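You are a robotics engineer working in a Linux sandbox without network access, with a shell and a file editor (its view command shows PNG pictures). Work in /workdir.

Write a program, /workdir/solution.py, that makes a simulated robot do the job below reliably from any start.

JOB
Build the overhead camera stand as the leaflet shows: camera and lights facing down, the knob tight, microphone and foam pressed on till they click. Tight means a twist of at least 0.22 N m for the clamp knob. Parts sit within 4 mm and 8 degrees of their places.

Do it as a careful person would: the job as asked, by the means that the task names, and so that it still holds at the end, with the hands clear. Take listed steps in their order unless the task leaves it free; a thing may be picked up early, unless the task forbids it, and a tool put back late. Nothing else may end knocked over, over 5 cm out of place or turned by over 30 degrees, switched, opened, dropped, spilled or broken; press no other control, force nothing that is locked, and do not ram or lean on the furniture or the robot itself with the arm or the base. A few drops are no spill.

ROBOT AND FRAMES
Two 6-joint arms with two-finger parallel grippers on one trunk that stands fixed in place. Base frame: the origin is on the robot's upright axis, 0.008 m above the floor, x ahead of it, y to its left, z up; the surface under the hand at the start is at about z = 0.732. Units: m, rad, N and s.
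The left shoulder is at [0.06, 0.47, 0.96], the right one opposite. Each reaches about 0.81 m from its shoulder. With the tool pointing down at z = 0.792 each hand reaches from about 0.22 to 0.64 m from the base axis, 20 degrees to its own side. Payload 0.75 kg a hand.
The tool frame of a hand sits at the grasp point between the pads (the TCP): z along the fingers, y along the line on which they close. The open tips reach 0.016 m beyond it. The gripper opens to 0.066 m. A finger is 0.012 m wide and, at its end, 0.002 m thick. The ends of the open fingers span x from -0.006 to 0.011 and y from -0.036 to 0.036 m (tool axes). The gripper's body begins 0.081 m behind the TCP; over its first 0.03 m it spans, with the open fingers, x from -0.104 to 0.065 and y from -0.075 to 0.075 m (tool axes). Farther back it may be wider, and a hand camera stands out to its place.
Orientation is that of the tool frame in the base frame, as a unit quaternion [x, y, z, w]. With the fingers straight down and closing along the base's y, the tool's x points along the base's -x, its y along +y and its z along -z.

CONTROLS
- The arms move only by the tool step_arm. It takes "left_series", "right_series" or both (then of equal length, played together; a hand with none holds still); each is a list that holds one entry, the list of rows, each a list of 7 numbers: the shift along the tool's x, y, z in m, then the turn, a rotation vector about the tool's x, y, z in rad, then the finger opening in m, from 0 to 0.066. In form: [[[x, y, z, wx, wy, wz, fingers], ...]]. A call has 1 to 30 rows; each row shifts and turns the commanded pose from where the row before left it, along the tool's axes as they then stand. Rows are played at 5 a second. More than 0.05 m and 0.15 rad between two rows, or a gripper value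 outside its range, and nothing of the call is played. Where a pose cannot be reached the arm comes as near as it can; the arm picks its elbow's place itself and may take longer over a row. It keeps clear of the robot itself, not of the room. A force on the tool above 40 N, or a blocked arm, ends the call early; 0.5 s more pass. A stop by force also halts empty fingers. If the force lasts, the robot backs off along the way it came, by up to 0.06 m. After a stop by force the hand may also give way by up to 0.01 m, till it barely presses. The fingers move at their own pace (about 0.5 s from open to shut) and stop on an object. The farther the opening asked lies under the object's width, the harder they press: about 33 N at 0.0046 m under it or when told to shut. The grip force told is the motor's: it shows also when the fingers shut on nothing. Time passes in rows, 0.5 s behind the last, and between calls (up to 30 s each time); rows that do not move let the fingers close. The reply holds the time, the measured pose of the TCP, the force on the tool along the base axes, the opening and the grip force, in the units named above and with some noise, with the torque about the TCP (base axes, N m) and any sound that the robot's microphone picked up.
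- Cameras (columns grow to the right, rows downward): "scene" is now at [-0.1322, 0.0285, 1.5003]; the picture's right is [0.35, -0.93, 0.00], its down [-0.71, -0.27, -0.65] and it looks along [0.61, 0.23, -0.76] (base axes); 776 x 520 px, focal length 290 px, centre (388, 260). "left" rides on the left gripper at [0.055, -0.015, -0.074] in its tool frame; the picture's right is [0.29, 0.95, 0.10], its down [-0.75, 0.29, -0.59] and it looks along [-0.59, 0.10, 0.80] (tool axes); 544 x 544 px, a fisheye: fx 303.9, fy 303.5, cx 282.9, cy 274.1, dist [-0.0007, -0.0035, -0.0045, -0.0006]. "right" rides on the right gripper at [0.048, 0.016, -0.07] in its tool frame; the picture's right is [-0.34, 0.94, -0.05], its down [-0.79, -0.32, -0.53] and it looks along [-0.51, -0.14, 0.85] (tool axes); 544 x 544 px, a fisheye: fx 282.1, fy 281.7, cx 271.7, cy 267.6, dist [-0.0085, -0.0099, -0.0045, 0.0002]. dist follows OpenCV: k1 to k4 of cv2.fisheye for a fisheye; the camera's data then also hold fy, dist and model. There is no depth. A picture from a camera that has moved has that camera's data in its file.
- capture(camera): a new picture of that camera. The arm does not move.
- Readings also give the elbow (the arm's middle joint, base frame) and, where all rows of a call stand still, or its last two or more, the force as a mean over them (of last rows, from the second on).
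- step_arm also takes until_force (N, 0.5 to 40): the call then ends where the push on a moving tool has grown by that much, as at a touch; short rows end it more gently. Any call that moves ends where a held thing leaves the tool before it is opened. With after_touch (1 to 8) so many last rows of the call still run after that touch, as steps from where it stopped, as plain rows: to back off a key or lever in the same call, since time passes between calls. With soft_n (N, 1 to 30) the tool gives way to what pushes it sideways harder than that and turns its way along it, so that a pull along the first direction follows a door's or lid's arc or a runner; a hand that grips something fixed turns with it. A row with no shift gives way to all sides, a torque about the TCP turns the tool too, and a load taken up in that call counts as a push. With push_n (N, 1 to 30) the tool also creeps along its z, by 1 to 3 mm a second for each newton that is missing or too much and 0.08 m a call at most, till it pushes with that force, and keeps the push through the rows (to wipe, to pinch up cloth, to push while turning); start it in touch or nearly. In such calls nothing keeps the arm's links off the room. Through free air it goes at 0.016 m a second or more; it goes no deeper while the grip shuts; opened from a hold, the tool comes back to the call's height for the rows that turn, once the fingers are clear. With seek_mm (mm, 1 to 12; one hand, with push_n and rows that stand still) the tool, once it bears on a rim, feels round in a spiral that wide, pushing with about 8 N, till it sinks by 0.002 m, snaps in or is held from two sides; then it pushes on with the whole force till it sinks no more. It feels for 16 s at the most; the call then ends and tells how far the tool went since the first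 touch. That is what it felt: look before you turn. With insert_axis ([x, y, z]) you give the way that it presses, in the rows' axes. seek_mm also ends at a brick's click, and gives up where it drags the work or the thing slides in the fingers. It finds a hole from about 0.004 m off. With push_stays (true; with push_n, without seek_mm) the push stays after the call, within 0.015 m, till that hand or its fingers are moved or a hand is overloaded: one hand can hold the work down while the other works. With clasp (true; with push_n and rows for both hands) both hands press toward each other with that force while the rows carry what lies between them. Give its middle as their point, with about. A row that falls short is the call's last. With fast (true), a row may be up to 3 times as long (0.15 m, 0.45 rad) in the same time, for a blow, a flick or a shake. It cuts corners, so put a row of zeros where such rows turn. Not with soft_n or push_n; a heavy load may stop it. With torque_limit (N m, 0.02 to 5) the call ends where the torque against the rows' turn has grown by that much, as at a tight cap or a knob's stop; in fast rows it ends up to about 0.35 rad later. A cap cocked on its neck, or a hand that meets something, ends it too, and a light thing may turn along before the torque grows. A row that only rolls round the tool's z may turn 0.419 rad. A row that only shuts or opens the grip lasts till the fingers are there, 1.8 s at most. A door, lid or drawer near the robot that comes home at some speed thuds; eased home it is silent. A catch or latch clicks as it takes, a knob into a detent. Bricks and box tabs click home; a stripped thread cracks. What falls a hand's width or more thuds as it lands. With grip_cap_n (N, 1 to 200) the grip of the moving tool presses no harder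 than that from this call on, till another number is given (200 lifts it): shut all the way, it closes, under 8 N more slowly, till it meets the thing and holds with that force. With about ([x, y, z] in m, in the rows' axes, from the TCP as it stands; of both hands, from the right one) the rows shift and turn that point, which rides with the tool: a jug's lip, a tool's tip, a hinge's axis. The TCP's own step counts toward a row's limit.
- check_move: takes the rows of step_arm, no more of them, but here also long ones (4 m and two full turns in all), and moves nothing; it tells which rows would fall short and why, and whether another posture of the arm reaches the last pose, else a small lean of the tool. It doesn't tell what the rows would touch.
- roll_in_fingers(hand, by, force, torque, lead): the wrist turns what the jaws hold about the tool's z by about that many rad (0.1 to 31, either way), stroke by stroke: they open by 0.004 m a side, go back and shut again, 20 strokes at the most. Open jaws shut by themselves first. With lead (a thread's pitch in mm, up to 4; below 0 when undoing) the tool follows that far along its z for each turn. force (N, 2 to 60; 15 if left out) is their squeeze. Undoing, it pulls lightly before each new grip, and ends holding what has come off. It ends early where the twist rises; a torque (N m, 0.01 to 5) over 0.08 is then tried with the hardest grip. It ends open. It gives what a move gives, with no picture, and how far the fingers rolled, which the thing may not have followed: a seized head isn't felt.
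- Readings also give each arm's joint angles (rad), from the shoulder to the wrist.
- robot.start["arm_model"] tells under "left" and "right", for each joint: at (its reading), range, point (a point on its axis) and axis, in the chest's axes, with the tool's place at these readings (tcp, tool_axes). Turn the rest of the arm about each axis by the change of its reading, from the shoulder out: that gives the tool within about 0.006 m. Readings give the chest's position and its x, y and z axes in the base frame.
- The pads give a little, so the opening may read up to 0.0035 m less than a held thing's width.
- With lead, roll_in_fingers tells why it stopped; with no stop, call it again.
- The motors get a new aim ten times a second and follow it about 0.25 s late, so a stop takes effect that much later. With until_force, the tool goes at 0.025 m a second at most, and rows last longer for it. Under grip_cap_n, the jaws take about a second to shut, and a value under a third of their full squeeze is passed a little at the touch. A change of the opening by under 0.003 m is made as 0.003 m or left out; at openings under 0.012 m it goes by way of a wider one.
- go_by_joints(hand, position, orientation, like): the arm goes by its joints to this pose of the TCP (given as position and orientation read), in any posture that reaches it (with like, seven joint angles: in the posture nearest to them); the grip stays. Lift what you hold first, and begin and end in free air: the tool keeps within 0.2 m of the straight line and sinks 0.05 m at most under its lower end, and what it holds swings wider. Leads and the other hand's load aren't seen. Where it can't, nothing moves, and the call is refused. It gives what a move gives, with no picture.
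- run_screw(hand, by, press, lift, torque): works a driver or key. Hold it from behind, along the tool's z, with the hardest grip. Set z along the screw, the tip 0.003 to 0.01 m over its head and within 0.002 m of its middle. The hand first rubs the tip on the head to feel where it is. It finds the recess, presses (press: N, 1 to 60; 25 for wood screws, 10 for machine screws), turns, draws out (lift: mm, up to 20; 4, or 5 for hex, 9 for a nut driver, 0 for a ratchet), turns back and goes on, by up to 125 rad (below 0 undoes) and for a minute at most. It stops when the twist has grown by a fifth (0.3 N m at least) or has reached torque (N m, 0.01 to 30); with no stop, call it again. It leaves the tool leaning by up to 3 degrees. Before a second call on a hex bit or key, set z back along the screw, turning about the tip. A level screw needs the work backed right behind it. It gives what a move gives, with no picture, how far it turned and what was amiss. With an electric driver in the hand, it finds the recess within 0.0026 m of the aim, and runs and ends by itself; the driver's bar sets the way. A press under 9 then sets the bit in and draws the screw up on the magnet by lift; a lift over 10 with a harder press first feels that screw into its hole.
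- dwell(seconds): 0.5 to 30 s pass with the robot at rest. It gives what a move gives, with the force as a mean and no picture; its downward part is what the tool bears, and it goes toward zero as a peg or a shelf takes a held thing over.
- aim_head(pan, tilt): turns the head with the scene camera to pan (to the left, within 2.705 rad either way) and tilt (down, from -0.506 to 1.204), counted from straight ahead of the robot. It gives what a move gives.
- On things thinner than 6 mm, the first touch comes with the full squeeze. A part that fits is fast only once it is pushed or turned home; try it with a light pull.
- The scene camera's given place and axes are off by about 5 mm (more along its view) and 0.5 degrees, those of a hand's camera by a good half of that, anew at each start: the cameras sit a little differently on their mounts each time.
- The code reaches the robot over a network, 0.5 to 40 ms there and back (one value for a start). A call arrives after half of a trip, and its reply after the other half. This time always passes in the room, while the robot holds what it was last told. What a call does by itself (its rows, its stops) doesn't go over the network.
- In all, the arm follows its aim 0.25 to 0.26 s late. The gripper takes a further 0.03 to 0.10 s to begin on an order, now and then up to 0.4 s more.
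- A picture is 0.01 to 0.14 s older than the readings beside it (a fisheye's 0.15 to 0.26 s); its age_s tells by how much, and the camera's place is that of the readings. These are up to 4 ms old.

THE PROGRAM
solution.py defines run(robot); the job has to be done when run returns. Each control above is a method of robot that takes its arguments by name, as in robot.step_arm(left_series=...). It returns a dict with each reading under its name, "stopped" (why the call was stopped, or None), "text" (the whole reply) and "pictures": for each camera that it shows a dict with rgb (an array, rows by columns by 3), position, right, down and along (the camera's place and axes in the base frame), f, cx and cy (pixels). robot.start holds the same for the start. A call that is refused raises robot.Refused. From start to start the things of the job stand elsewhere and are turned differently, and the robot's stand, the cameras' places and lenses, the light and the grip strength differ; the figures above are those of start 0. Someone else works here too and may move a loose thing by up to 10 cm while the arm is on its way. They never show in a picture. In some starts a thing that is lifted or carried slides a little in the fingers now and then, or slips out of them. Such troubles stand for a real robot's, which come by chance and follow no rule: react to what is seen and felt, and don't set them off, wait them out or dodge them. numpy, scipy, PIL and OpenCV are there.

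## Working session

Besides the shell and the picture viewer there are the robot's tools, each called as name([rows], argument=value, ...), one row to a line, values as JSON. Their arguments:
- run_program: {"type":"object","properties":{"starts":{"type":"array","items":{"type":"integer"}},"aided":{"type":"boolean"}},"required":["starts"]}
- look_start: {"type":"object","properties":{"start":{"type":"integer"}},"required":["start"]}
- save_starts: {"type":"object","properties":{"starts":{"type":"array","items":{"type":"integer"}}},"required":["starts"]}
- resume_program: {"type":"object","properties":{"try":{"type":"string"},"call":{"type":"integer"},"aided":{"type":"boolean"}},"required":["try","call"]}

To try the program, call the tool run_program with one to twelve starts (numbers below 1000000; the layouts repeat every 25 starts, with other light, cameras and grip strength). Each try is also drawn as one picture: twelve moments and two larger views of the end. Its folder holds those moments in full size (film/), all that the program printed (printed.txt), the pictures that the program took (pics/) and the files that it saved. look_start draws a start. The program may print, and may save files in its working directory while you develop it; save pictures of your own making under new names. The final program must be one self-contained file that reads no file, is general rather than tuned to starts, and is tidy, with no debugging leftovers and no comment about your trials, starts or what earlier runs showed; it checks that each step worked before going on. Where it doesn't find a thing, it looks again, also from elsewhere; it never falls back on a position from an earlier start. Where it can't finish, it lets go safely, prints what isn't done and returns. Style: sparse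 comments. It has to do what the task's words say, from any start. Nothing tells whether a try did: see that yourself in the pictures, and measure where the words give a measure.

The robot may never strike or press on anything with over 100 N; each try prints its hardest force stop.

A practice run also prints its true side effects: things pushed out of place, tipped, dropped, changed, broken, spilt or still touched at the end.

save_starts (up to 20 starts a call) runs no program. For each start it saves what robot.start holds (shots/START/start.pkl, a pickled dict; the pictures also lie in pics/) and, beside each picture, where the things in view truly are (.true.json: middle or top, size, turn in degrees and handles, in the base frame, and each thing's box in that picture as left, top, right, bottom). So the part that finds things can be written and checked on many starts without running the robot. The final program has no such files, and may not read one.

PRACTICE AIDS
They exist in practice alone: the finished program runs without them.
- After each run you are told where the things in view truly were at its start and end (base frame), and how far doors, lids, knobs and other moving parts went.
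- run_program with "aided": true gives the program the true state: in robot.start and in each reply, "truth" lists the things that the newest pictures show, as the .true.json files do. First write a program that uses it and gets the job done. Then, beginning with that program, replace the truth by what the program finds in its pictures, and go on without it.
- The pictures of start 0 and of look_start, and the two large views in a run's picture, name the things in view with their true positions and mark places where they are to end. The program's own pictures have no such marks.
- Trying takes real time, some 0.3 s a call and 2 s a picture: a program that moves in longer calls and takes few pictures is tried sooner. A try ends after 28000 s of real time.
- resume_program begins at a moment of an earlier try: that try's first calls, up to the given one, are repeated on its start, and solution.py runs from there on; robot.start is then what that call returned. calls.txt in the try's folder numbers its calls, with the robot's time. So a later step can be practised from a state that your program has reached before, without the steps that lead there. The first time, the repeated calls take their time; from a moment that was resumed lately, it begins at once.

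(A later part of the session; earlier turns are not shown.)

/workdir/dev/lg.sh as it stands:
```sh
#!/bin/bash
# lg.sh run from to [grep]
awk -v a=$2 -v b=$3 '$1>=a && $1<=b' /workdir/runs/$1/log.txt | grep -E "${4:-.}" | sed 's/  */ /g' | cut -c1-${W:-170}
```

```bash
cd /workdir && cat src/i_find.py
```

```text
# ---------------------------------------------------------------- finding things

CELL, ABOVE_TABLE = 0.003, 0.018
CHART = np.stack(np.meshgrid(np.arange(0.17, 0.9, CELL), np.arange(-0.72, 0.72, CELL), 0), -1)[:, :, 0]


def chart_of(world, view, floors=()):
    """The view's colours as seen from above, without the known things; the last layer is what isn't bare table."""
    P = apply(inv(view.pose), CHART.reshape(-1, 3) + (world.table_height + ABOVE_TABLE) * Z).reshape(CHART.shape)
    uv = view.project(P)
    seen = view.inside(uv) & (P[..., 2] > 0)
    chart = np.dstack([view.sample(uv, tint.copy(), cv2.INTER_LINEAR) * seen for tint in np.moveaxis(view.tints, 2, 0)[:-1]])
    world.obscure(view, None)
    view.blockers += placed(floors, inv(view.pose))
    covered = np.zeros(seen.shape, np.uint8)
    covered[::2, ::2] = cv2.dilate(chart.max(2), np.ones((3, 3)))[::2, ::2] > 0.15
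    covered[covered > 0] = np.concatenate([hidden(view.blockers, np.zeros(3), some, 1.5 * MM)
                                           for some in np.array_split(P[covered > 0], 30)])
    chart *= 1 - cv2.dilate(covered, np.ones((3, 3)))[..., None]
    return np.dstack([chart, chart.sum(2).clip(0, 1) + 0.6 * ~seen]).astype(np.float32)


def hints(world, chart, thing, most=3):
    """Places where the chart has a patch of the thing's colours and size, the likeliest first."""
    shape, R = thing.shape, thing.rests[0]
    layers = [chart[..., colour].copy() for colour in thing.kind.colours]
    half = int(shape.radius / CELL) + 5
    best = np.zeros(chart.shape[:2], np.float32)
    for S in spins(24 if shape.radius > 0.05 else 3):
        figure = np.zeros((2 * half + 1,) * 2, np.float32)
        for piece in shape.corners:
            outline = ((piece - shape.middle) @ (S[:2, :3] @ R).T / CELL + half).round().astype(np.int32)
            cv2.fillConvexPoly(figure, cv2.convexHull(outline), 1)
        rim = cv2.dilate(figure, np.ones((11, 11))) - cv2.dilate(figure, np.ones((5, 5)))
        shares = np.array([cv2.filter2D(layer, -1, figure / figure.sum()) for layer in layers])
        around = cv2.filter2D(0.7 * sum(layers) + 0.8 * chart[..., -1], -1, rim / rim.sum())
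        best = np.maximum(best, np.minimum(shares.sum(0), 0.2 + 4 * shares.min(0)) - around)
    found = []
    while len(found) < most and best.max() > 0.12:
        row, column = divmod(best.argmax(), best.shape[1])
        found.append((best.max(), CHART[row, column] + (world.table_height + ABOVE_TABLE) * Z))
        cv2.circle(best, (int(column), int(row)), half - 3, 0, -1)
    return found


def lying(thing, point):
    """The ways in which a thing may lie around a point."""
    count = 60 if thing.shape.radius > 0.05 else 24
    for R in thing.rests:
        alike = (thing.kind.sides or count) if abs(R[2, 2]) > 0.999 else 1
        yield from thing.around(point, spins(count)[:count // alike, :3, :3] @ R)


def search(world, view, thing, seeds, reach, doubt=doubt_of(6 * MM, 0.2)):
    """The best match near any of the seed poses, which may be off to the side by reach. The first wins a near tie."""
    world.obscure(view, thing)
    shape, seeds, up = thing.shape, inv(view.pose) @ np.array(list(seeds)), view.pose[2, :3]
    pixel = norm(apply(seeds[0], shape.middle)) / view.focal[0]
    blur = 2 if shape.radius > 45 * pixel and reach > 0.01 and view.lens is not None else 1
    A = adjoint(pose(p=shape.middle))
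    large = shape.radius > 0.05 and thing.kind.seat and reach > 0.015
    schedules = ((4, 3, 2), (9, 6, 3, 2), (25, 15, 15, 9, 6, 3, 2))[:3 if large else 2]

    def slide(M):
        match = view.slide(shape, M, int(min(reach / pixel, 100)), blur)
        before, after = apply(M, shape.middle), apply(match.M, shape.middle)
        if unit(after) @ up < -0.45:
            match.M = moved(match.M, after * (before @ up / (after @ up) - 1))
        return match

    def refine(starts):
        matches = [view.fit(shape, M, M, A @ doubt @ A.T, reaches) for M in starts for reaches in schedules]
        for match in matches:
            match.score *= min(1, 1.8 * match.count / (1 + len(shape.seen_from(inv(match.M)[:3, 3]))))
        return max(matches, key=lambda match: match.merit * (1.06 if match in matches[:2] else 1))

    slid = sorted(map(slide, seeds), key=lambda match: -match.score)
    by_face = {tuple((up @ match.M[:3, :3]).round()): match for match in slid[::-1] if match.score > 0.5 * slid[0].score}
    best = refine([seeds[0]] + [match.M for match in dict.fromkeys([*slid[:5], *by_face.values()])])
    if 0.25 < best.score < 0.7 and doubt[3, 3] > 0.01:
        middle = apply(best.M, shape.middle)
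        nearer = [moved(best.M, -share * middle) for share in (0.05, 0.1, 0.15, 0.2) if large]
        best = refine([best.M] + [turned(best.M, rot(0.4 * axis), middle) for axis in spins(6)[:, :3, 0]] + nearer)
    return refine([best.M, thing.lookalike(best.M)]) if large else best


LEVEL = doubt_of([0.015, 0.015, 0.02], [0.002, 0.002, 0.1])
FLAT = doubt_of([2 * MM, 2 * MM, 0.2 * MM], [3e-4, 3e-4, 0.005])
PLAIN_FIRST = ("yoke", "boom", "battery", "weight", "foam", "camera", "post", "first light", "second light",
               "microphone", "spacer", "knob", "washer")


class Scout:
    """Moves the cameras about, finds the things and keeps track of them."""

    def __init__(self, robot):
        self.robot, self.arms = robot, [Arm(robot, "left", 1), Arm(robot, "right", -1)]
        self.things = {name: Thing(name, kind) for name, kind in KIT.items()}
        self.board, self.leaflet, self.base = (self.things[name] for name in ("board", "leaflet", "base"))
        self.parts = [self.things[name] for name in PLAIN_FIRST]
        self.world = World(robot, self.arms, list(self.things.values()))
        self.board_places = self.board_votes = None

    def other(self, arm):
        return self.arms[arm is self.arms[0]]

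    def stand(self):
        return [thing for thing in self.world.things if thing.known and thing.rides_on(self.base)]

    def carrier(self, thing):
        return self.things[thing.kind.seat[0]]

    def seat(self, thing):
        return self.carrier(thing).pose @ pose(p=np.array(thing.kind.seat[1:]) * self.world.scale * MM)

    def go(self, arm, q, spread=True):
        route = Route(Space(self.world, arm), q)
        arm.travel(route.stops()[1:], 0.3 if route.cramped else 0.8 if arm.held else 1)
        if spread and not arm.held and arm.opening < WIDEST and route.space.around_hand(arm.pose, WIDEST) > 4 * MM:
            arm.set_fingers(WIDEST)

    def park(self, *arms):
        for arm in arms:
            if abs(arm.q - arm.home).max() > 0.1:
                self.go(arm, arm.home)

    def position(self, arm, point, distance, **how):
        """Brings a hand's camera to where it sees a point."""
        q = next(Space(self.world, arm).lookouts(point, distance, **how), None)
        if q is None:
            raise Trouble(f"the {arm.name} hand can't look there")
        self.go(arm, q)

    def look(self, point, distance, arms=None, **how):
        """A picture of a point by the nearest hand that can see it."""
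        for arm in arms or sorted(self.arms, key=lambda arm: (bool(arm.held), -arm.side * point[1])):
            with contextlib.suppress(Trouble):
                if not self.other(arm).held:
                    self.park(self.other(arm))
                self.position(arm, point, distance, **how)
                return self.world.capture(arm)
        raise Trouble("no hand can look there")

    def track(self, view, thing, seeds=()):
        """Refines a thing's pose, or finds it near one of the seed poses. Returns None if too little of it shows."""
        if thing.squashed:
            return None
        match = self.world.match(view, thing)
        good = match.count >= 10 and match.score > 0.42 and match.surprise < 60
        log_match(self.world, view, thing, match, "track", good)
        if len(seeds) and not (good and match.score > 0.64):
            rival = search(self.world, view, thing, [*seeds] + [thing.lookalike(thing.pose)] * (thing.kind.sides == 2), 0.015)
            margin = 1.17 + 0.2 * norm(np.cross(rival.M[:3, 2], match.M[:3, 2]))
            better = rival.merit > margin * match.merit and rival.score * rival.count > match.score * match.count
            log_match(self.world, view, thing, rival, "rival", rival.score > 0.52 and (better or not good))
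            if rival.score > 0.52 and (better or not good):
                self.adopt(view, thing, rival, thing.parent)
                return True
        if good:
            self.world.absorb(view, thing, match)
        return bool(good) if good or match.count > 0.6 * len(thing.shape.seen_from(inv(match.M)[:3, 3])) else None

    def adopt(self, view, thing, match, parent=None, doubt=doubt_of(0.01, 0.2)):
        match.M[:3, 3] *= self.world.scale / self.world.drawn_scale
        self.world.put(thing, view.pose @ match.M, doubt, parent)
        self.world.absorb(view, thing, match)

    def supported(self, thing, T):
        """Whether a part in this pose would lie on the table or on the stand, rather than in the air or inside it."""
        points = apply(T, thing.shape.edges[:, :3])
        foot = points[:, 2].min() - self.world.table_height
        depths = depth_in([s for each in self.stand() if each is not thing for s in each.solids], points)
        return -0.012 < foot < 0.04 or depths.max() > -5 * MM and (depths > 2 * MM).mean() < 0.1

    def recognise(self, view, thing, point, reach, seeds=(), least=0.55):
        """Tries to find the thing lying near a point."""
        world, doubt = self.world, LEVEL if thing is self.base else doubt_of(6 * MM, 0.2)
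        match = search(world, view, thing, [*seeds, *lying(thing, point)], reach, doubt)
        T = view.pose @ match.M
        rivals = [other for other in self.parts if other.known and other is not thing
                  and norm(other.middle - apply(T, thing.shape.middle)) < 0.016]
        good = match.score > least and (thing is self.base or self.supported(thing, T) and all(
            other.parent is None and other.kind.draw is not thing.kind.draw and other.score < match.score for other in rivals))
        log_match(self.world, view, thing, match, "recognise foot %.0f" % ((apply(T, thing.shape.points)[:, 2].min() - world.table_height) / MM), good)
        if good:
            thing.score = match.score
            self.adopt(view, thing, match, doubt=doubt)
            for other in rivals if thing is not self.base else ():
                world.forget(other)
        return good

    def spot_base(self, view, least=0.55):
        """Tries to find the base anywhere in a view."""
        return any(self.recognise(view, self.base, point + 0.025 * Z, 0.03, least=least)
                   for _, point in hints(self.world, chart_of(self.world, view), self.base, 5))

    def disputed(self, view, thing):
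        """Whether a fresh search in this view has the thing lying another way."""
        rival = search(self.world, view, thing, [thing.pose, *lying(thing, thing.middle)], 0.016)
        log_match(self.world, view, thing, rival, "dispute %.2f" % norm(gap(thing.pose, thing.nearest(view.pose @ rival.M))[3:]), True)
        return rival.score > 0.47 and norm(gap(thing.pose, thing.nearest(view.pose @ rival.M))[3:]) > 0.4

    def scan(self, view, leave_out=None):
        """Takes in what a view shows, and returns leads to the missing things: strength, place and thing."""
        world, eye, leads = self.world, view.pose[:3, 3], []
        if view.camera in self.arms:
            self.survey(view)
            for thing in [self.base, *self.parts]:
                loose = thing.known and thing.parent is None and thing is not leave_out
                if loose and norm(thing.middle - eye) < 0.27 + 1.5 * thing.shape.radius:
                    world.loosen(thing, doubt_of([0.5 * MM, 0.5 * MM, 0.1 * MM], [3e-4, 3e-4, 0.003]))
                    lost = self.track(view, thing) is False
                    if lost and thing is self.base:
                        self.spot_base(view)
                    elif lost:
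                        world.forget(thing)
        missing = [thing for thing in self.parts if thing.local is None]
        chart = chart_of(world, view, self.base.solids) if missing else None
        for thing in missing:
            for strength, point in hints(world, chart, thing):
                strength *= self.credit(eye, point)
                if strength > 0.3 and not thing.known and norm(point - eye) < 0.3 + 2 * thing.shape.radius:
                    self.recognise(view, thing, point, 0.02, least=0.5 if thing.shape.radius > 0.05 else 0.55)
                leads.append((strength, point, thing))
        return leads

    def credit(self, eye, point):
        """How likely a patch of colour is a missing part rather than the leaflet or the room."""
        on_leaflet = hidden(self.leaflet.solids, eye, point[None], 0.025)[0]
        return (0.4 if on_leaflet else 1) * (0.4 if depth_in(self.board.solids, point[None])[0] < -0.09 else 1)

    def find(self, wanted):
        """Follows up the head's and the hands' leads, and combs the table, till the wanted things are known."""
        if all(thing.known for thing in wanted):
            return True
        self.park(*self.arms)
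        leads = self.scan(self.world.capture(self.world.head))
        for thing in wanted:
            leads += [(0.7, point, thing) for point in thing.trail[-2:]]
            if thing.tried and self.carrier(thing) in self.stand():
                leads.append((0.38, apply(self.seat(thing), thing.shape.middle + 0.015 * Z), thing))
        for strength, floor, xs, ys in ((0.42, self.board, (-0.27, 0, 0.27), (0.02,)),
                                        (0.34, self.base, (-0.05, 0.05), (-0.11, -0.04)),
                                        (0.3, self.board, (-0.4, -0.14, 0.14, 0.4), (-0.13, 0.16))):
            leads += [(strength, apply(floor.pose, (x, y, 0.02 if floor is self.base else 0.01)), None) for x in xs for y in ys]
        visited = [self.base.middle + Z]
        while len(visited) < 36 and (missing := [thing for thing in wanted if not thing.known]):
            leads = [(strength, point, thing) for strength, point, thing in leads if thing in [None, *missing]
                     and strength > 0.1 and norm(point - visited, axis=1).min() > 0.04]
            if not leads:
                break
            points = np.array([lead[1] for lead in leads])
            taken = [s for thing in self.parts if thing.known for s in thing.solids] + self.world.room
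            worth = np.where(depth_in(taken, points - 4 * MM * Z) > -6 * MM, 0.2, 1) * [lead[0] for lead in leads]
            visited.append(points[np.argmax(worth - 0.3 * norm((points - visited[-1])[:, :2], axis=1))])
            log("lead", visited[-1], [(round(float(l[0]), 2), l[2] and l[2].name) for l in leads if (l[1] == visited[-1]).all()])
            try:
                view = self.look(visited[-1], 0.23, elevation=65 * DEG)
            except Trouble:
                continue
            leads += self.scan(view)
            for thing in missing if len(missing) < 3 else ():
                if not thing.known:
                    self.recognise(view, thing, visited[-1], 0.06, least=0.62)
        return all(thing.known for thing in wanted)

    def calibrate(self, arm):
        """Learns the errors of an arm and its camera from the fingers and from three views of the base."""
        world, base = self.world, self.base
        world.sight_fingers(world.capture(arm))
        outward, good = heading(base.middle - arm.shoulder[:3, 3]), 0
        for distance, elevation, side in 2 * ((0.28, 55, 0), (0.2, 40, 0.6), (0.22, 70, -0.8), (0.3, 45, -0.4)):
            view = self.look(base.middle, distance, [arm], elevation=elevation * DEG, bearing=outward + side)
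            good += self.track(view, base) or self.recognise(view, base, base.middle, 0.11, [base.pose])
            if good == 3:
                return view.balance(view.spots(base.shape, inv(view.pose) @ base.pose)[0])
        raise Trouble(f"the {arm.name} camera doesn't show the base")

    def prepare(self):
        world, base = self.world, self.base
        for arm in self.arms:
            arm.resync()
            arm.travel([arm.home])
        for pan, tilt in ((0, 0.9), (0.2, 0.8), (-0.2, 1.0)):
            view = world.aim_head(pan, tilt)
            view.balance(view.project(apply(inv(view.pose), [(0.1, y, 0.74) for y in np.linspace(-0.3, 0.3, 25)])))
            if self.spot_base(view, 0.48):
                break
        else:
            raise Trouble("can't find the base")
        world.put(base, base.pose, LEVEL)
        for arm in self.arms:
            world.table_height = base.pose[2, 3] - 8 * MM
            self.calibrate(arm)
        self.track(view, base)
        view.balance(view.spots(base.shape, inv(view.pose) @ base.pose)[0])
        self.furnish(view)
        self.find_wall(view)
        log("prepared: scale", world.scale, "table", world.table_height, [a.offsets * 1000 for a in self.arms], [a.white for a in self.arms])
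        self.park(*self.arms)

    def furnish(self, view):
        """Finds the leaflet and the board in the head's picture."""
        world, eye, (x, y, _) = self.world, view.pose[:3, 3], self.base.middle
        world.table_height = z = self.base.pose[2, 3] - 8 * MM * world.scale
        seeds = [moved(turn(2, yaw * DEG), [0.7, 0, z + up]) for yaw in range(-114, -65, 8) for up in (-0.03, 0, 0.03)]
        T = view.pose @ search(world, view, self.leaflet, seeds, 0.3, doubt_of(0.04, [0.003, 0.003, 0.1])).M
        self.leaflet.size = np.clip((z - eye[2]) / (T[2, 3] - eye[2]), 0.85, 1.15)
        world.redraw()
        world.put(self.leaflet, moved(T, (self.leaflet.size - 1) * (T[:3, 3] - eye)), LEVEL)
        seeds = [moved(turn(2, yaw * DEG), [x + 0.05, y, self.base.pose[2, 3]]) for yaw in np.arange(-108, -71, 1.5)]
        self.board.local = view.pose @ search(world, view, self.board, seeds, 0.13, 16 * FLAT).M
        grid = np.array(np.meshgrid(np.arange(-18, 19, 3), np.arange(-75, 76, 3), np.linspace(-2, 2, 7))).reshape(3, -1).T
        self.board_places = self.board.pose @ moved(turn(2, grid[:, 2] * DEG), grid * [MM, MM, 0])
        self.board_votes = 30.0 * (abs(grid[:, 1]) < 10) - norm(grid, axis=1) / 10
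        log_view(view, [self.board, self.leaflet, self.base], "furnish")

    def find_wall(self, view):
        """Takes the line where the wood ends, left of the board, for the foot of the wall with the window sill."""
        xs = np.arange(-0.46, -0.72, -0.004)
        strip = np.stack(np.meshgrid(xs, np.linspace(-0.12, 0.2, 30), -0.008), -1)[:, :, 0]
        rgb = np.log(view.sample(view.project(apply(inv(view.pose) @ self.board.pose, strip))).clip(1))
        warmth = np.median(rgb[..., 0] - rgb[..., 2], 0)
        end = xs[(warmth[:-4] - warmth[4:]).argmax()]
        end = min(end, apply(inv(self.board.pose), (0.35, 0.55, 0.75))[0])
        wall, sill = slab((-2, end), (-2, 2), (-1, 2)), slab((-2, end + 0.045), (-2, -0.08), (0.14, 0.21))
        self.world.room = [DECK, *placed([wall, sill], self.board.pose)]
        log("wall", end, xs[(warmth[:-4] - warmth[4:]).argmax()], apply(self.board.pose, np.array([end, 0, 0])))

    def survey(self, view):
        """Adds a hand's view to the votes on where the faint board and its ribs lie."""
        world, board = self.world, self.board
        self.board_places[:, 2, 3] = self.base.pose[2, 3]
        self.board_votes += view.sweep(board.shape, self.board_places)
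        M = inv(view.pose) @ self.board_places[self.board_votes.argmax()]
        world.obscure(view, board)
        board.local = view.pose @ view.fit(board.shape, M, M, FLAT, (4, 3, 2)).M
        world.table_height = self.base.pose[2, 3] - 8 * MM * world.scale
        log("    board", board.pose[:3, 3], heading(board.pose[:3, 0]) / DEG)
```

```bash
cd /workdir && grep -n "=====\|TROUBLE" runs/043_start161/log.txt | head -8; W=170 dev/lg.sh 043_start161 0 560 "over|  h |entered|plan|TROUBLE|misfit| h [0-9-]" | head -120
```

```text
64:67 ===== post t 118 cpu 30
84:82 TROUBLE the post isn't where it was
85:84 ===== post t 147 cpu 35
129:128 ===== post t 250 cpu 70
451:505 TROUBLE the post doesn't go in
464:534 ===== post t 707 cpu 117
550:622 ===== yoke t 847 cpu 140
621:688 ===== spacer t 938 cpu 155
77 misfit post 150.9 -1.2 90.2
77 plan post ((right [0.530 -0.151 0.761] lean 15 w 20 1) (right [0.361 -0.165 0.761] lean 15 w 20 0.7) (right [0.361 -0.165 0.761] lean 45 w 20 3.3) (right [0.461 -0.017
82 TROUBLE the post isn't where it was
99 misfit post 151.3 -2.8 89.8
99 plan post ((left [0.596 -0.085 0.760] lean 27 w 23 2.7) (left [0.531 0.250 0.761] lean 27 w 23 1.1) (left [0.531 0.250 0.761] lean 40 w 20 3) (left [0.461 -0.017 0.763
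114 in hand vs plan [-3.1 -2.6 0.9 -4.3 8.7 -20.4]
114 plan post ((left [0.576 0.117 0.761] lean 27 w 23 0.9) (left [0.576 0.117 0.761] lean 38 w 20 2.7) (left [0.461 -0.017 0.763] lean 52 w 20 2.7))
122 l h 12.7 [1.6 -0.1 3.2 -2.4 -9.1 0.9] F [-0.100 0.200 0.200] w 19.1 
123 l h 1.5 [0.5 -0.6 0.1 -1.5 -0.7 -0.0] F [-1.1 1.1 2.1] w 19.1 
124 l h -2.5 [-0.4 1.5 -2.6 5.7 0.2 -1.7] F [-3.2 3.1 1.1] w 19.1 
125 l h -4.5 [-0.7 1.7 -4.2 8.7 3.1 -3.1] F [-0.8 0.1 4.2] w 19.1 
137 misfit post 179.1 -2.9 89.8
137 plan post ((left [0.577 0.119 0.760] lean 44 w 20 3.9) (left [0.461 -0.017 0.763] lean 45 w 20 2))
152 in hand vs plan [-1.1 -0.2 -0.5 -1.5 6.5 -3.2]
152 plan post ((left [0.461 -0.017 0.763] lean 44 w 20 2))
174 l over 55.0 [0.000 0.000 0.000] [0.8 -2.1 2.0 4.4 2.5 0.6] F [-1.1 2.6 -0.9] w 11.3 
175 l h 51.3 [1.7 -3.2 3.3 -9.6 -4.9 2.0] F [-1.7 4.4 -0.2] w 11.3 
177 entered 3.7 47.9 0.6
191 l over 55.0 [0.000 0.000 0.000] [0.7 0.3 1.9 -0.8 3.8 6.1] F [0.4 -0.3 -1.6] w 11.3 
192 l h 51.3 [0.9 1.4 -0.4 5.6 0.7 0.1] F [-0.700 1.000 0.300] w 11.3 
194 entered 1.6 51.7 0.5
195 l h 39.7 [-1.0 2.5 -6.0 7.8 12.4 1.1] F [-0.4 -1.2 7.1] w 11.3 
196 l h 42.7 [-0.6 1.7 -2.8 4.6 8.5 1.9] F [-3.1 3.2 4.3] w 11.3 
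198 entered 1.5 45.6 0.6
214 l over 55.0 [0.000 0.000 0.000] [-0.4 1.5 0.8 6.2 2.8 6.5] F [1.3 -2.4 -1.4] w 11.3 
215 l h 52.2 [1.2 0.7 0.6 1.8 -0.7 0.9] F [-2.0 4.8 -0.9] w 11.3 
217 entered 1.3 51.8 0.1
218 l h 39.8 [-0.5 1.7 -6.1 2.2 12.7 4.8] F [-3.9 2.6 6.0] w 11.3 
219 l h 37.3 [-0.9 3.7 -8.7 9.9 13.4 4.4] F [-0.7 1.6 5.1] w 11.3 
220 l h 43.1 [-0.3 2.8 -2.9 4.4 10.9 6.0] F [-3.3 4.2 2.3] w 11.3 
221 l h 41.1 [-0.4 2.7 -4.7 1.3 14.4 10.3] F [-1.3 -1.6 7.0] w 11.3 
223 entered 2.6 45.7 1.1
237 l over 55.0 [0.700 0.000 0.000] [-1.2 -0.4 -1.3 6.4 2.2 -8.1] F [-0.4 1.1 -1.4] w 11.3 
238 l h 54.3 [0.8 -1.1 2.0 -3.3 -2.8 2.0] F [-1.000 1.200 -0.400] w 11.3 
239 l h 51.3 [-0.2 -0.9 1.9 -5.1 -0.1 0.5] F [-3.7 4.7 -0.9] w 11.3 
241 entered 0.4 49.4 0.3
242 l h 37.4 [-2.9 2.8 -8.5 3.3 16.4 4.0] F [-0.5 -1.2 6.9] w 11.3 
243 l h 34.9 [-3.7 3.6 -10.9 9.0 19.7 0.7] F [-1.1 0.4 7.2] w 11.3 
244 l h 42.8 [-0.6 0.5 -3.1 2.6 5.1 2.2] F [2.1 -5.1 -1.6] w 11.3 
245 l h 40.3 [-1.0 1.6 -5.1 4.7 10.8 5.4] F [-2.2 2.9 4.8] w 11.3 
247 entered 1.7 45.1 0.6
261 l over 55.0 [-0.350 0.606 0.000] [-1.3 0.5 -1.1 2.0 3.4 -5.7] F [2.1 -3.9 -1.4] w 11.3 
262 l h 54.1 [-0.4 -0.4 0.2 1.2 1.5 -3.5] F [2.3 -3.6 -2.0] w 11.3 
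263 l h 51.3 [0.1 0.6 -0.1 3.3 0.9 0.5] F [1.3 -0.2 0.6] w 11.3 
265 entered 0.9 51.5 0.2
266 l h 39.5 [-1.7 1.9 -5.9 10.3 8.4 1.7] F [-1.3 1.2 3.1] w 11.3 
267 l h 37.0 [-1.6 2.6 -8.1 10.8 13.2 3.8] F [-2.3 2.5 5.2] w 11.3 
268 l h 34.5 [-2.4 3.4 -10.6 12.9 16.1 6.8] F [-2.1 -1.4 7.1] w 11.3 
269 l h 42.1 [-1.4 1.0 -3.3 4.4 7.4 0.3] F [-2.4 5.0 0.6] w 11.3 
270 l h 39.6 [-2.0 2.2 -5.8 8.0 11.1 2.5] F [-1.1 0.1 4.4] w 11.3 
272 entered 3.3 45.4 0.8
284 l over 55.0 [-0.350 -0.606 0.000] [0.1 0.1 -0.1 -1.8 1.3 0.0] F [2.0 -2.3 -1.8] w 11.3 
285 l h 53.2 [-1.0 0.1 -1.1 2.4 3.3 -4.1] F [-0.200 -0.900 0.700] w 11.3 
286 l h 51.2 [0.9 -1.0 1.6 -6.0 -3.8 1.0] F [-0.600 1.100 -1.100] w 11.3 
288 entered 2.1 49.7 0.4
289 l h 37.7 [-2.2 1.6 -8.2 6.3 10.2 -3.9] F [-1.9 0.4 3.3] w 11.3 
290 l h 35.2 [-4.3 3.9 -10.4 13.9 18.7 0.9] F [-1.9 -0.4 7.2] w 11.3 
291 l h 42.6 [-2.3 0.3 -3.9 7.3 4.3 -0.6] F [3.0 -5.9 -1.5] w 11.3 
292 l h 40.1 [-2.3 0.3 -5.9 2.9 12.8 -0.3] F [-1.2 2.2 2.8] w 11.3 
294 entered 1.6 45.9 0.7
308 l over 55.0 [0.350 0.606 0.000] [-0.7 1.5 -1.0 4.3 -0.8 -1.3] F [1.2 -2.1 -0.8] w 11.3 
309 l h 54.0 [-1.4 1.8 -2.7 6.3 2.9 1.3] F [1.5 -2.7 -0.7] w 11.3 
310 l h 52.0 [0.3 -1.1 2.2 -2.4 -3.9 -3.5] F [-1.3 4.1 -0.8] w 11.3 
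312 entered 0.5 49.7 0.3
313 l h 37.7 [-1.7 3.4 -8.4 8.4 9.9 5.1] F [-2.2 0.8 4.3] w 11.3 
314 l h 35.2 [-3.9 4.6 -11.1 14.3 18.2 5.7] F [-1.4 0.4 5.1] w 11.3 
315 l h 43.3 [-0.9 3.0 -2.3 5.0 6.5 10.4] F [-0.600 -0.400 0.900] w 11.3 
316 l h 41.3 [-0.9 3.5 -4.2 11.1 5.5 3.8] F [-1.4 0.3 2.4] w 11.3 
317 l h 38.8 [-1.8 3.0 -6.7 12.1 6.1 1.4] F [-0.7 -2.0 4.6] w 11.3 
319 entered 4.1 45.5 0.8
333 l over 55.0 [-0.700 0.000 0.000] [-0.1 -1.8 -0.5 -5.1 -2.4 -5.5] F [-0.5 1.4 -2.4] w 11.3 
334 l h 53.6 [0.4 0.8 -1.3 3.6 -4.3 -4.9] F [0.300 -0.200 0.200] w 11.3 
335 l h 51.3 [0.1 2.2 -1.5 7.8 -3.9 -2.6] F [0.800 -0.900 0.000] w 11.3 
336 l h 49.3 [-0.5 0.8 -1.0 3.9 1.3 -0.4] F [2.1 -4.1 -0.9] w 11.3 
338 entered 0.5 49.6 0.2
339 l h 37.6 [-2.8 3.5 -8.2 12.9 10.8 1.8] F [-1.5 0.0 3.1] w 11.3 
340 l h 35.1 [-3.1 4.3 -10.5 13.8 16.5 4.4] F [-2.3 2.0 5.9] w 11.3 
341 l h 42.6 [-2.1 1.7 -3.2 7.7 5.7 -5.7] F [-2.9 4.3 0.9] w 11.3 
342 l h 40.1 [-2.8 3.3 -5.8 10.4 9.5 1.5] F [-0.4 -0.7 5.4] w 11.3 
344 entered 3.8 45.9 0.8
352 l over 55.0 [0.350 -0.606 0.000] [-0.2 -0.0 -0.9 0.8 -3.0 -3.2] F [-2.4 5.0 -1.3] w 11.3 
353 l h 53.9 [0.9 1.0 -1.1 3.0 -2.4 -1.6] F [0.5 0.0 1.3] w 11.3 
354 l h 51.3 [0.4 -0.6 1.6 -4.3 -3.7 -0.6] F [-1.8 2.3 -0.2] w 11.3 
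356 entered 1.5 49.6 0.4
357 l h 37.6 [-1.8 2.8 -8.6 7.4 4.6 -2.0] F [0.4 -0.4 3.9] w 11.3 
358 l h 43.3 [-1.3 2.4 -3.1 4.6 2.8 0.7] F [2.8 -5.8 -2.2] w 11.3 
359 l h 40.8 [-0.9 3.0 -4.9 6.3 6.7 -0.9] F [-1.3 2.2 3.4] w 11.3 
360 l h 38.3 [-2.4 4.4 -7.4 8.7 13.8 7.3] F [-0.1 -2.9 7.0] w 11.3 
362 entered 4.9 45.6 1.1
374 l over 55.0 [1.212 0.700 0.000] [-0.1 0.1 -0.1 0.9 -0.5 -5.1] F [0.7 -0.2 -2.7] w 11.3 
375 l h 53.1 [-0.3 1.3 -2.5 4.9 -0.7 -7.0] F [-0.100 -0.400 0.400] w 11.3 
376 l h 51.1 [0.2 2.4 -1.3 7.9 -0.3 1.2] F [2.3 -3.9 -1.4] w 11.3 
377 l h 49.1 [-0.4 1.2 -1.6 2.5 2.9 3.2] F [0.600 0.000 0.600] w 11.3 
379 entered 2.9 50.8 0.3
380 l h 38.8 [-2.5 3.1 -7.3 7.6 12.2 4.8] F [-1.2 -1.0 4.4] w 11.3 
381 l h 36.3 [-3.2 4.2 -9.5 15.4 13.6 -0.0] F [-1.8 1.5 4.9] w 11.3 
382 l h 42.8 [-1.2 1.7 -2.9 4.6 5.1 -0.7] F [-1.2 -1.0 3.3] w 11.3 
383 l h 40.8 [-1.4 2.8 -4.6 9.6 9.0 -1.6] F [-0.5 -0.6 3.5] w 11.3 
384 l h 38.3 [-1.5 3.9 -6.9 12.6 9.1 1.3] F [-1.1 -0.5 4.6] w 11.3 
386 entered 5.5 45.3 0.9
400 l over 55.0 [0.0 1.4 0.0] [-0.1 0.6 -0.1 -6.0 -5.7 -1.0] F [0.9 -1.9 -3.0] w 11.3 
401 l h 53.1 [0.1 1.9 -2.2 2.7 -0.9 6.3] F [3.1 -6.5 -2.3] w 11.3 
402 l h 51.1 [-0.7 2.6 -1.4 9.1 2.9 3.2] F [-0.200 -0.900 0.300] w 11.3 
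403 l h 49.1 [-0.3 -0.2 0.1 -0.5 2.3 1.4] F [-2.1 2.0 -0.3] w 11.3 
405 entered 1.6 49.0 0.2
406 l h 37.0 [-1.5 3.3 -8.6 10.0 11.8 8.0] F [-0.8 1.2 3.2] w 11.3 
407 l h 42.5 [-0.8 2.0 -3.2 4.9 3.3 4.1] F [-2.4 4.1 -0.3] w 11.3 
408 l h 40.0 [-1.9 3.7 -5.6 11.7 8.2 5.9] F [0.1 0.0 2.0] w 11.3 
410 entered 5.0 45.7 0.9
426 l over 55.0 [-1.212 0.700 0.000] [0.6 1.0 0.8 -0.5 -0.1 5.3] F [-1.200 -0.200 -1.200] w 11.3 
427 l h 52.2 [-0.9 0.8 -1.3 5.6 3.9 0.1] F [-0.7 1.3 -0.2] w 11.3 
428 l h 50.2 [-0.7 0.1 -1.3 2.9 2.1 -2.6] F [-0.9 1.7 -1.2] w 11.3 
430 entered 1.9 51.5 0.3
431 l h 39.5 [-2.4 2.4 -6.4 12.1 10.8 1.8] F [0.4 -0.6 3.1] w 11.3 
432 l h 37.0 [-2.8 2.9 -8.9 12.9 14.5 2.5] F [-1.1 -0.2 3.8] w 11.3 
433 l h 42.9 [-2.3 2.2 -3.2 11.9 6.6 -1.5] F [-1.7 2.9 0.4] w 11.3 
434 l h 40.4 [-2.2 2.2 -5.6 7.7 9.6 2.7] F [-0.1 -1.3 3.2] w 11.3 
436 entered 3.2 46.0 0.7
444 l over 55.0 [-1.212 -0.700 0.000] [-0.1 0.0 -0.5 0.9 -6.8 0.9] F [-0.1 1.2 -2.0] w 11.3 
445 l h 53.5 [-0.1 1.6 -1.8 2.8 3.9 3.6] F [0.600 -0.800 1.100] w 11.3 
```

```bash
cd /workdir && W=190 dev/lg.sh 043_start161 137 178; W=190 dev/lg.sh 043_start161 500 560 | head -50; ls runs/043_start161/pics | sed -n 20,45p | tr '\n' ' '
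```

```text
137 board [0.453 -0.023 0.751] -94.18
137 see 101 l base track ok 0.82 n644 s1 [0.4 -0.3 0.1 -1.8 -0.2 -0.1]
137 see 102 l yoke track ok 0.60 n237 s1 [-0.4 0.1 -0.1 5.0 1.5 2.3]
137 see 103 l weight track ok 0.84 n123 s0 [0.0 -0.2 -0.1 9.5 -5.9 0.0]
137 see 104 l foam track ok 0.54 n61 s0 [0.1 -0.5 -0.4 0.1 -8.1 0.1]
137 see 105 l microphone track ok 0.63 n113 s2 [0.3 -1.6 -0.6 -4.9 1.2 -0.2]
137 see 106 l knob track ok 0.74 n14 s0 [-0.0 0.1 -0.2 1.3 1.0 -0.5]
137 see 107 l washer track ok 0.59 n89 s0 [0.2 -0.2 0.3 0.2 -4.5 0.1]
137 see 108 l post track ok 0.66 n224 s4 [-0.2 0.2 0.4 5.0 -8.4 -42.5]
137 see 109 l post dispute 0.01 ok 0.69 n223 s0 [0.7 -0.1 0.3 1.9 5.8 -3.4]
137 misfit post 179.1 -2.9 89.8
137 plan post ((left [0.577 0.119 0.760] lean 44 w 20 3.9) (left [0.461 -0.017 0.763] lean 45 w 20 2))
142 see 110 l post track ok 0.84 n154 s0 [-0.2 -0.3 0.3 -0.2 -3.7 2.7]
145 see 111 l post track ok 0.71 n143 s1 [0.3 -0.3 -0.2 -6.4 -10.9 5.5]
148 l at part [0.3 0.1 -0.1 0.6 4.4 -3.4] F [0.1 -0.9 -1.3] w 33.9 
149 l closed 19.84 F [0.500 -0.300 0.500] w 19.1 
152 see 112 l post track ok 0.77 n78 s0 [-0.4 0.0 -0.1 2.0 3.2 -3.6]
152 in hand vs plan [-1.1 -0.2 -0.5 -1.5 6.5 -3.2]
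152 plan post ((left [0.461 -0.017 0.763] lean 44 w 20 2))
157 see 113 l post track BAD 0.14 n65 s2 [-1.3 0.0 -0.2 -4.3 -24.3 7.7]
157 see 114 l post rival BAD 0.25 n51 s0 [2.1 -3.1 0.0 334.7 6.0 -17.3]
157 see 115 l base track BAD 0.39 n67 s1 [0.4 0.2 0.4 0.6 -0.1 -6.5]
164 see 116 l post track BAD 0.18 n67 s1 [-0.2 -0.5 -0.8 12.5 3.0 -16.8]
164 see 117 l post rival BAD 0.17 n71 s0 [6.9 -1.3 0.5 120.3 -43.8 48.7]
164 see 118 l base track ok 0.44 n62 s0 [0.5 0.4 0.1 0.3 0.0 -0.3]
165 see 119 r base track ok 0.49 n447 s1 [-0.2 -0.2 0.1 0.2 -3.1 0.4]
165 see 120 r post track BAD 0.12 n39 s0 [-0.1 -0.1 0.2 -0.6 1.0 -0.5]
174 l over 55.0 [0.000 0.000 0.000] [0.8 -2.1 2.0 4.4 2.5 0.6] F [-1.1 2.6 -0.9] w 11.3 
175 l h 51.3 [1.7 -3.2 3.3 -9.6 -4.9 2.0] F [-1.7 4.4 -0.2] w 11.3 
177 see 121 l post track BAD 0.21 n75 s3 [1.4 0.1 1.6 18.0 17.5 -3.0]
177 see 122 l post rival BAD 0.37 n78 s0 [11.7 -8.7 -1.9 283.2 -63.9 -26.6]
177 see 123 l base track ok 0.44 n59 s0 [0.1 0.0 0.1 -0.1 0.6 0.7]
177 entered 3.7 47.9 0.6
500 l h 36.1 [-4.6 4.6 -10.3 12.7 20.2 4.2] F [-1.5 -0.3 7.4] w 11.3 
501 l h 43.4 [-2.0 1.2 -2.7 5.0 7.0 -0.1] F [3.0 -5.2 -1.2] w 11.3 
502 l h 41.4 [-2.1 3.1 -4.6 10.8 9.4 3.1] F [-1.0 -0.9 4.0] w 11.3 
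504 see 275 l post track BAD 0.19 n85 s5 [8.0 -1.9 2.7 10.3 4.0 -12.4]
504 see 276 l post rival BAD 0.19 n49 s0 [-11.0 8.3 -3.5 -691.9 5.4 92.6]
504 see 277 l base track ok 0.43 n62 s0 [0.0 -0.1 -0.1 -0.2 -0.1 0.1]
504 entered 4.6 46.0 0.9
505 TROUBLE the post doesn't go in
516 see 278 l base track ok 0.72 n615 s0 [-0.0 -0.0 -0.2 0.1 1.2 -2.4]
516 see 279 l post track BAD 0.12 n225 s1 [0.4 0.6 1.9 -8.8 -0.3 -1.7]
516 see 280 l post rival BAD 0.15 n245 s0 [-12.3 -3.3 8.8 -2.2 34.0 -38.9]
522 see 281 r base track ok 0.65 n750 s1 [-0.9 -0.5 -0.5 0.6 -0.0 0.9]
522 see 282 r post track BAD 0.10 n113 s1 [-0.1 -2.0 -1.0 3.9 -6.8 -12.2]
522 see 283 r post rival BAD 0.10 n121 s0 [0.2 -2.4 -1.6 -24.1 -162.5 -68.7]
528 see 284 l base track ok 0.72 n765 s1 [0.3 -0.1 0.3 1.2 0.2 1.0]
528 see 285 l post track BAD 0.09 n233 s0 [-0.1 -0.6 0.4 12.5 8.7 -1.0]
528 see 286 l post rival BAD 0.15 n233 s0 [-5.8 -16.3 -50.3 -65.4 69.6 -124.8]
534 see 287 r base track ok 0.60 n588 s0 [-0.4 0.2 0.0 0.7 0.1 -1.4]
534 see 288 r post track BAD 0.11 n190 s2 [-0.3 1.5 1.3 16.3 -24.6 3.9]
534 see 289 r post rival BAD 0.15 n168 s0 [-15.7 15.1 10.3 35.5 24.4 10.4]
534 ===== post t 707 cpu 117
538 lead [0.461 -0.020 0.763] ((0.7 post))
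542 board [0.455 -0.022 0.751] -94.16
542 see 290 r base track ok 0.71 n821 s0 [0.1 0.0 -0.1 1.9 0.6 0.1]
542 see 291 r yoke track ok 0.69 n207 s1 [-0.8 -0.1 -0.0 0.8 1.2 -2.8]
542 see 292 r foam track ok 0.77 n118 s3 [-2.1 0.3 0.2 -1.0 -11.3 -1.0]
542 see 293 r camera track ok 0.64 n237 s1 [1.0 -0.2 -0.2 -2.7 1.5 0.0]
542 see 294 r microphone track ok 0.43 n18 s1 [-0.0 -0.0 -0.4 0.1 -1.9 -0.1]
542 see 295 r spacer track ok 0.76 n162 s1 [0.5 -0.6 -0.7 1.4 2.9 -0.7]
542 see 296 r post recognise foot 6 BAD 0.40 n157 s0 
542 see 297 r post recognise foot 3 BAD 0.43 n120 s0 
542 see 298 r post recognise foot 7 BAD 0.39 n130 s0 
542 lead [0.466 0.118 0.763] ((0.7 post))
548 board [0.452 -0.022 0.751] -93.85
548 see 299 l base track ok 0.77 n285 s1 [-0.6 0.9 -0.3 0.8 0.2 0.8]
548 see 300 l yoke track ok 0.67 n325 s2 [0.6 0.6 -0.7 0.1 1.1 1.3]
548 see 301 l weight track ok 0.89 n81 s0 [-0.3 -0.1 -0.2 -0.0 -0.3 0.1]
548 see 302 l first light track ok 0.82 n145 s1 [-0.6 1.2 0.7 -9.6 5.0 0.1]
548 see 303 l washer track ok 0.84 n77 s0 [0.1 -0.4 0.6 -4.4 -2.0 -0.0]
548 see 304 l post recognise foot -10 BAD 0.48 n150 s0 
548 see 305 l post recognise foot 4 BAD 0.53 n156 s0 
548 lead [0.614 -0.063 0.761] ((0.51 post))
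554 board [0.456 -0.017 0.751] -93.99
554 see 306 r base track ok 0.48 n403 s0 [-0.1 -0.1 -0.5 -0.2 0.3 0.2]
554 see 307 r battery track ok 0.84 n204 s1 [-1.1 0.1 -0.0 -0.9 2.5 -4.8]
554 see 308 r camera track ok 0.67 n224 s2 [-1.1 -0.0 0.4 -1.0 4.4 -0.7]
554 see 309 r microphone track ok 0.63 n118 s1 [0.1 -0.1 0.2 5.5 -11.5 0.0]
554 see 310 r spacer track ok 0.77 n162 s1 [-0.6 -0.1 -0.5 -6.1 -6.4 0.4]
554 see 311 r post recognise foot 6 ok 0.83 n161 s0 
558 board [0.454 -0.022 0.751] -93.88
036_right.png 041_right.json 041_right.png 046_right.json 046_right.png 051_scene.json 051_scene.png 056_right.json 056_right.png 064_left.json 064_left.png 072_right.json 072_right.png 080_left.json 080_left.png 085_left.json 085_left.png 093_right.json 093_right.png 097_right.json 097_right.png 1003_left.json 1003_left.png 1004_right.json 1004_right.png 1012_right.json 
```

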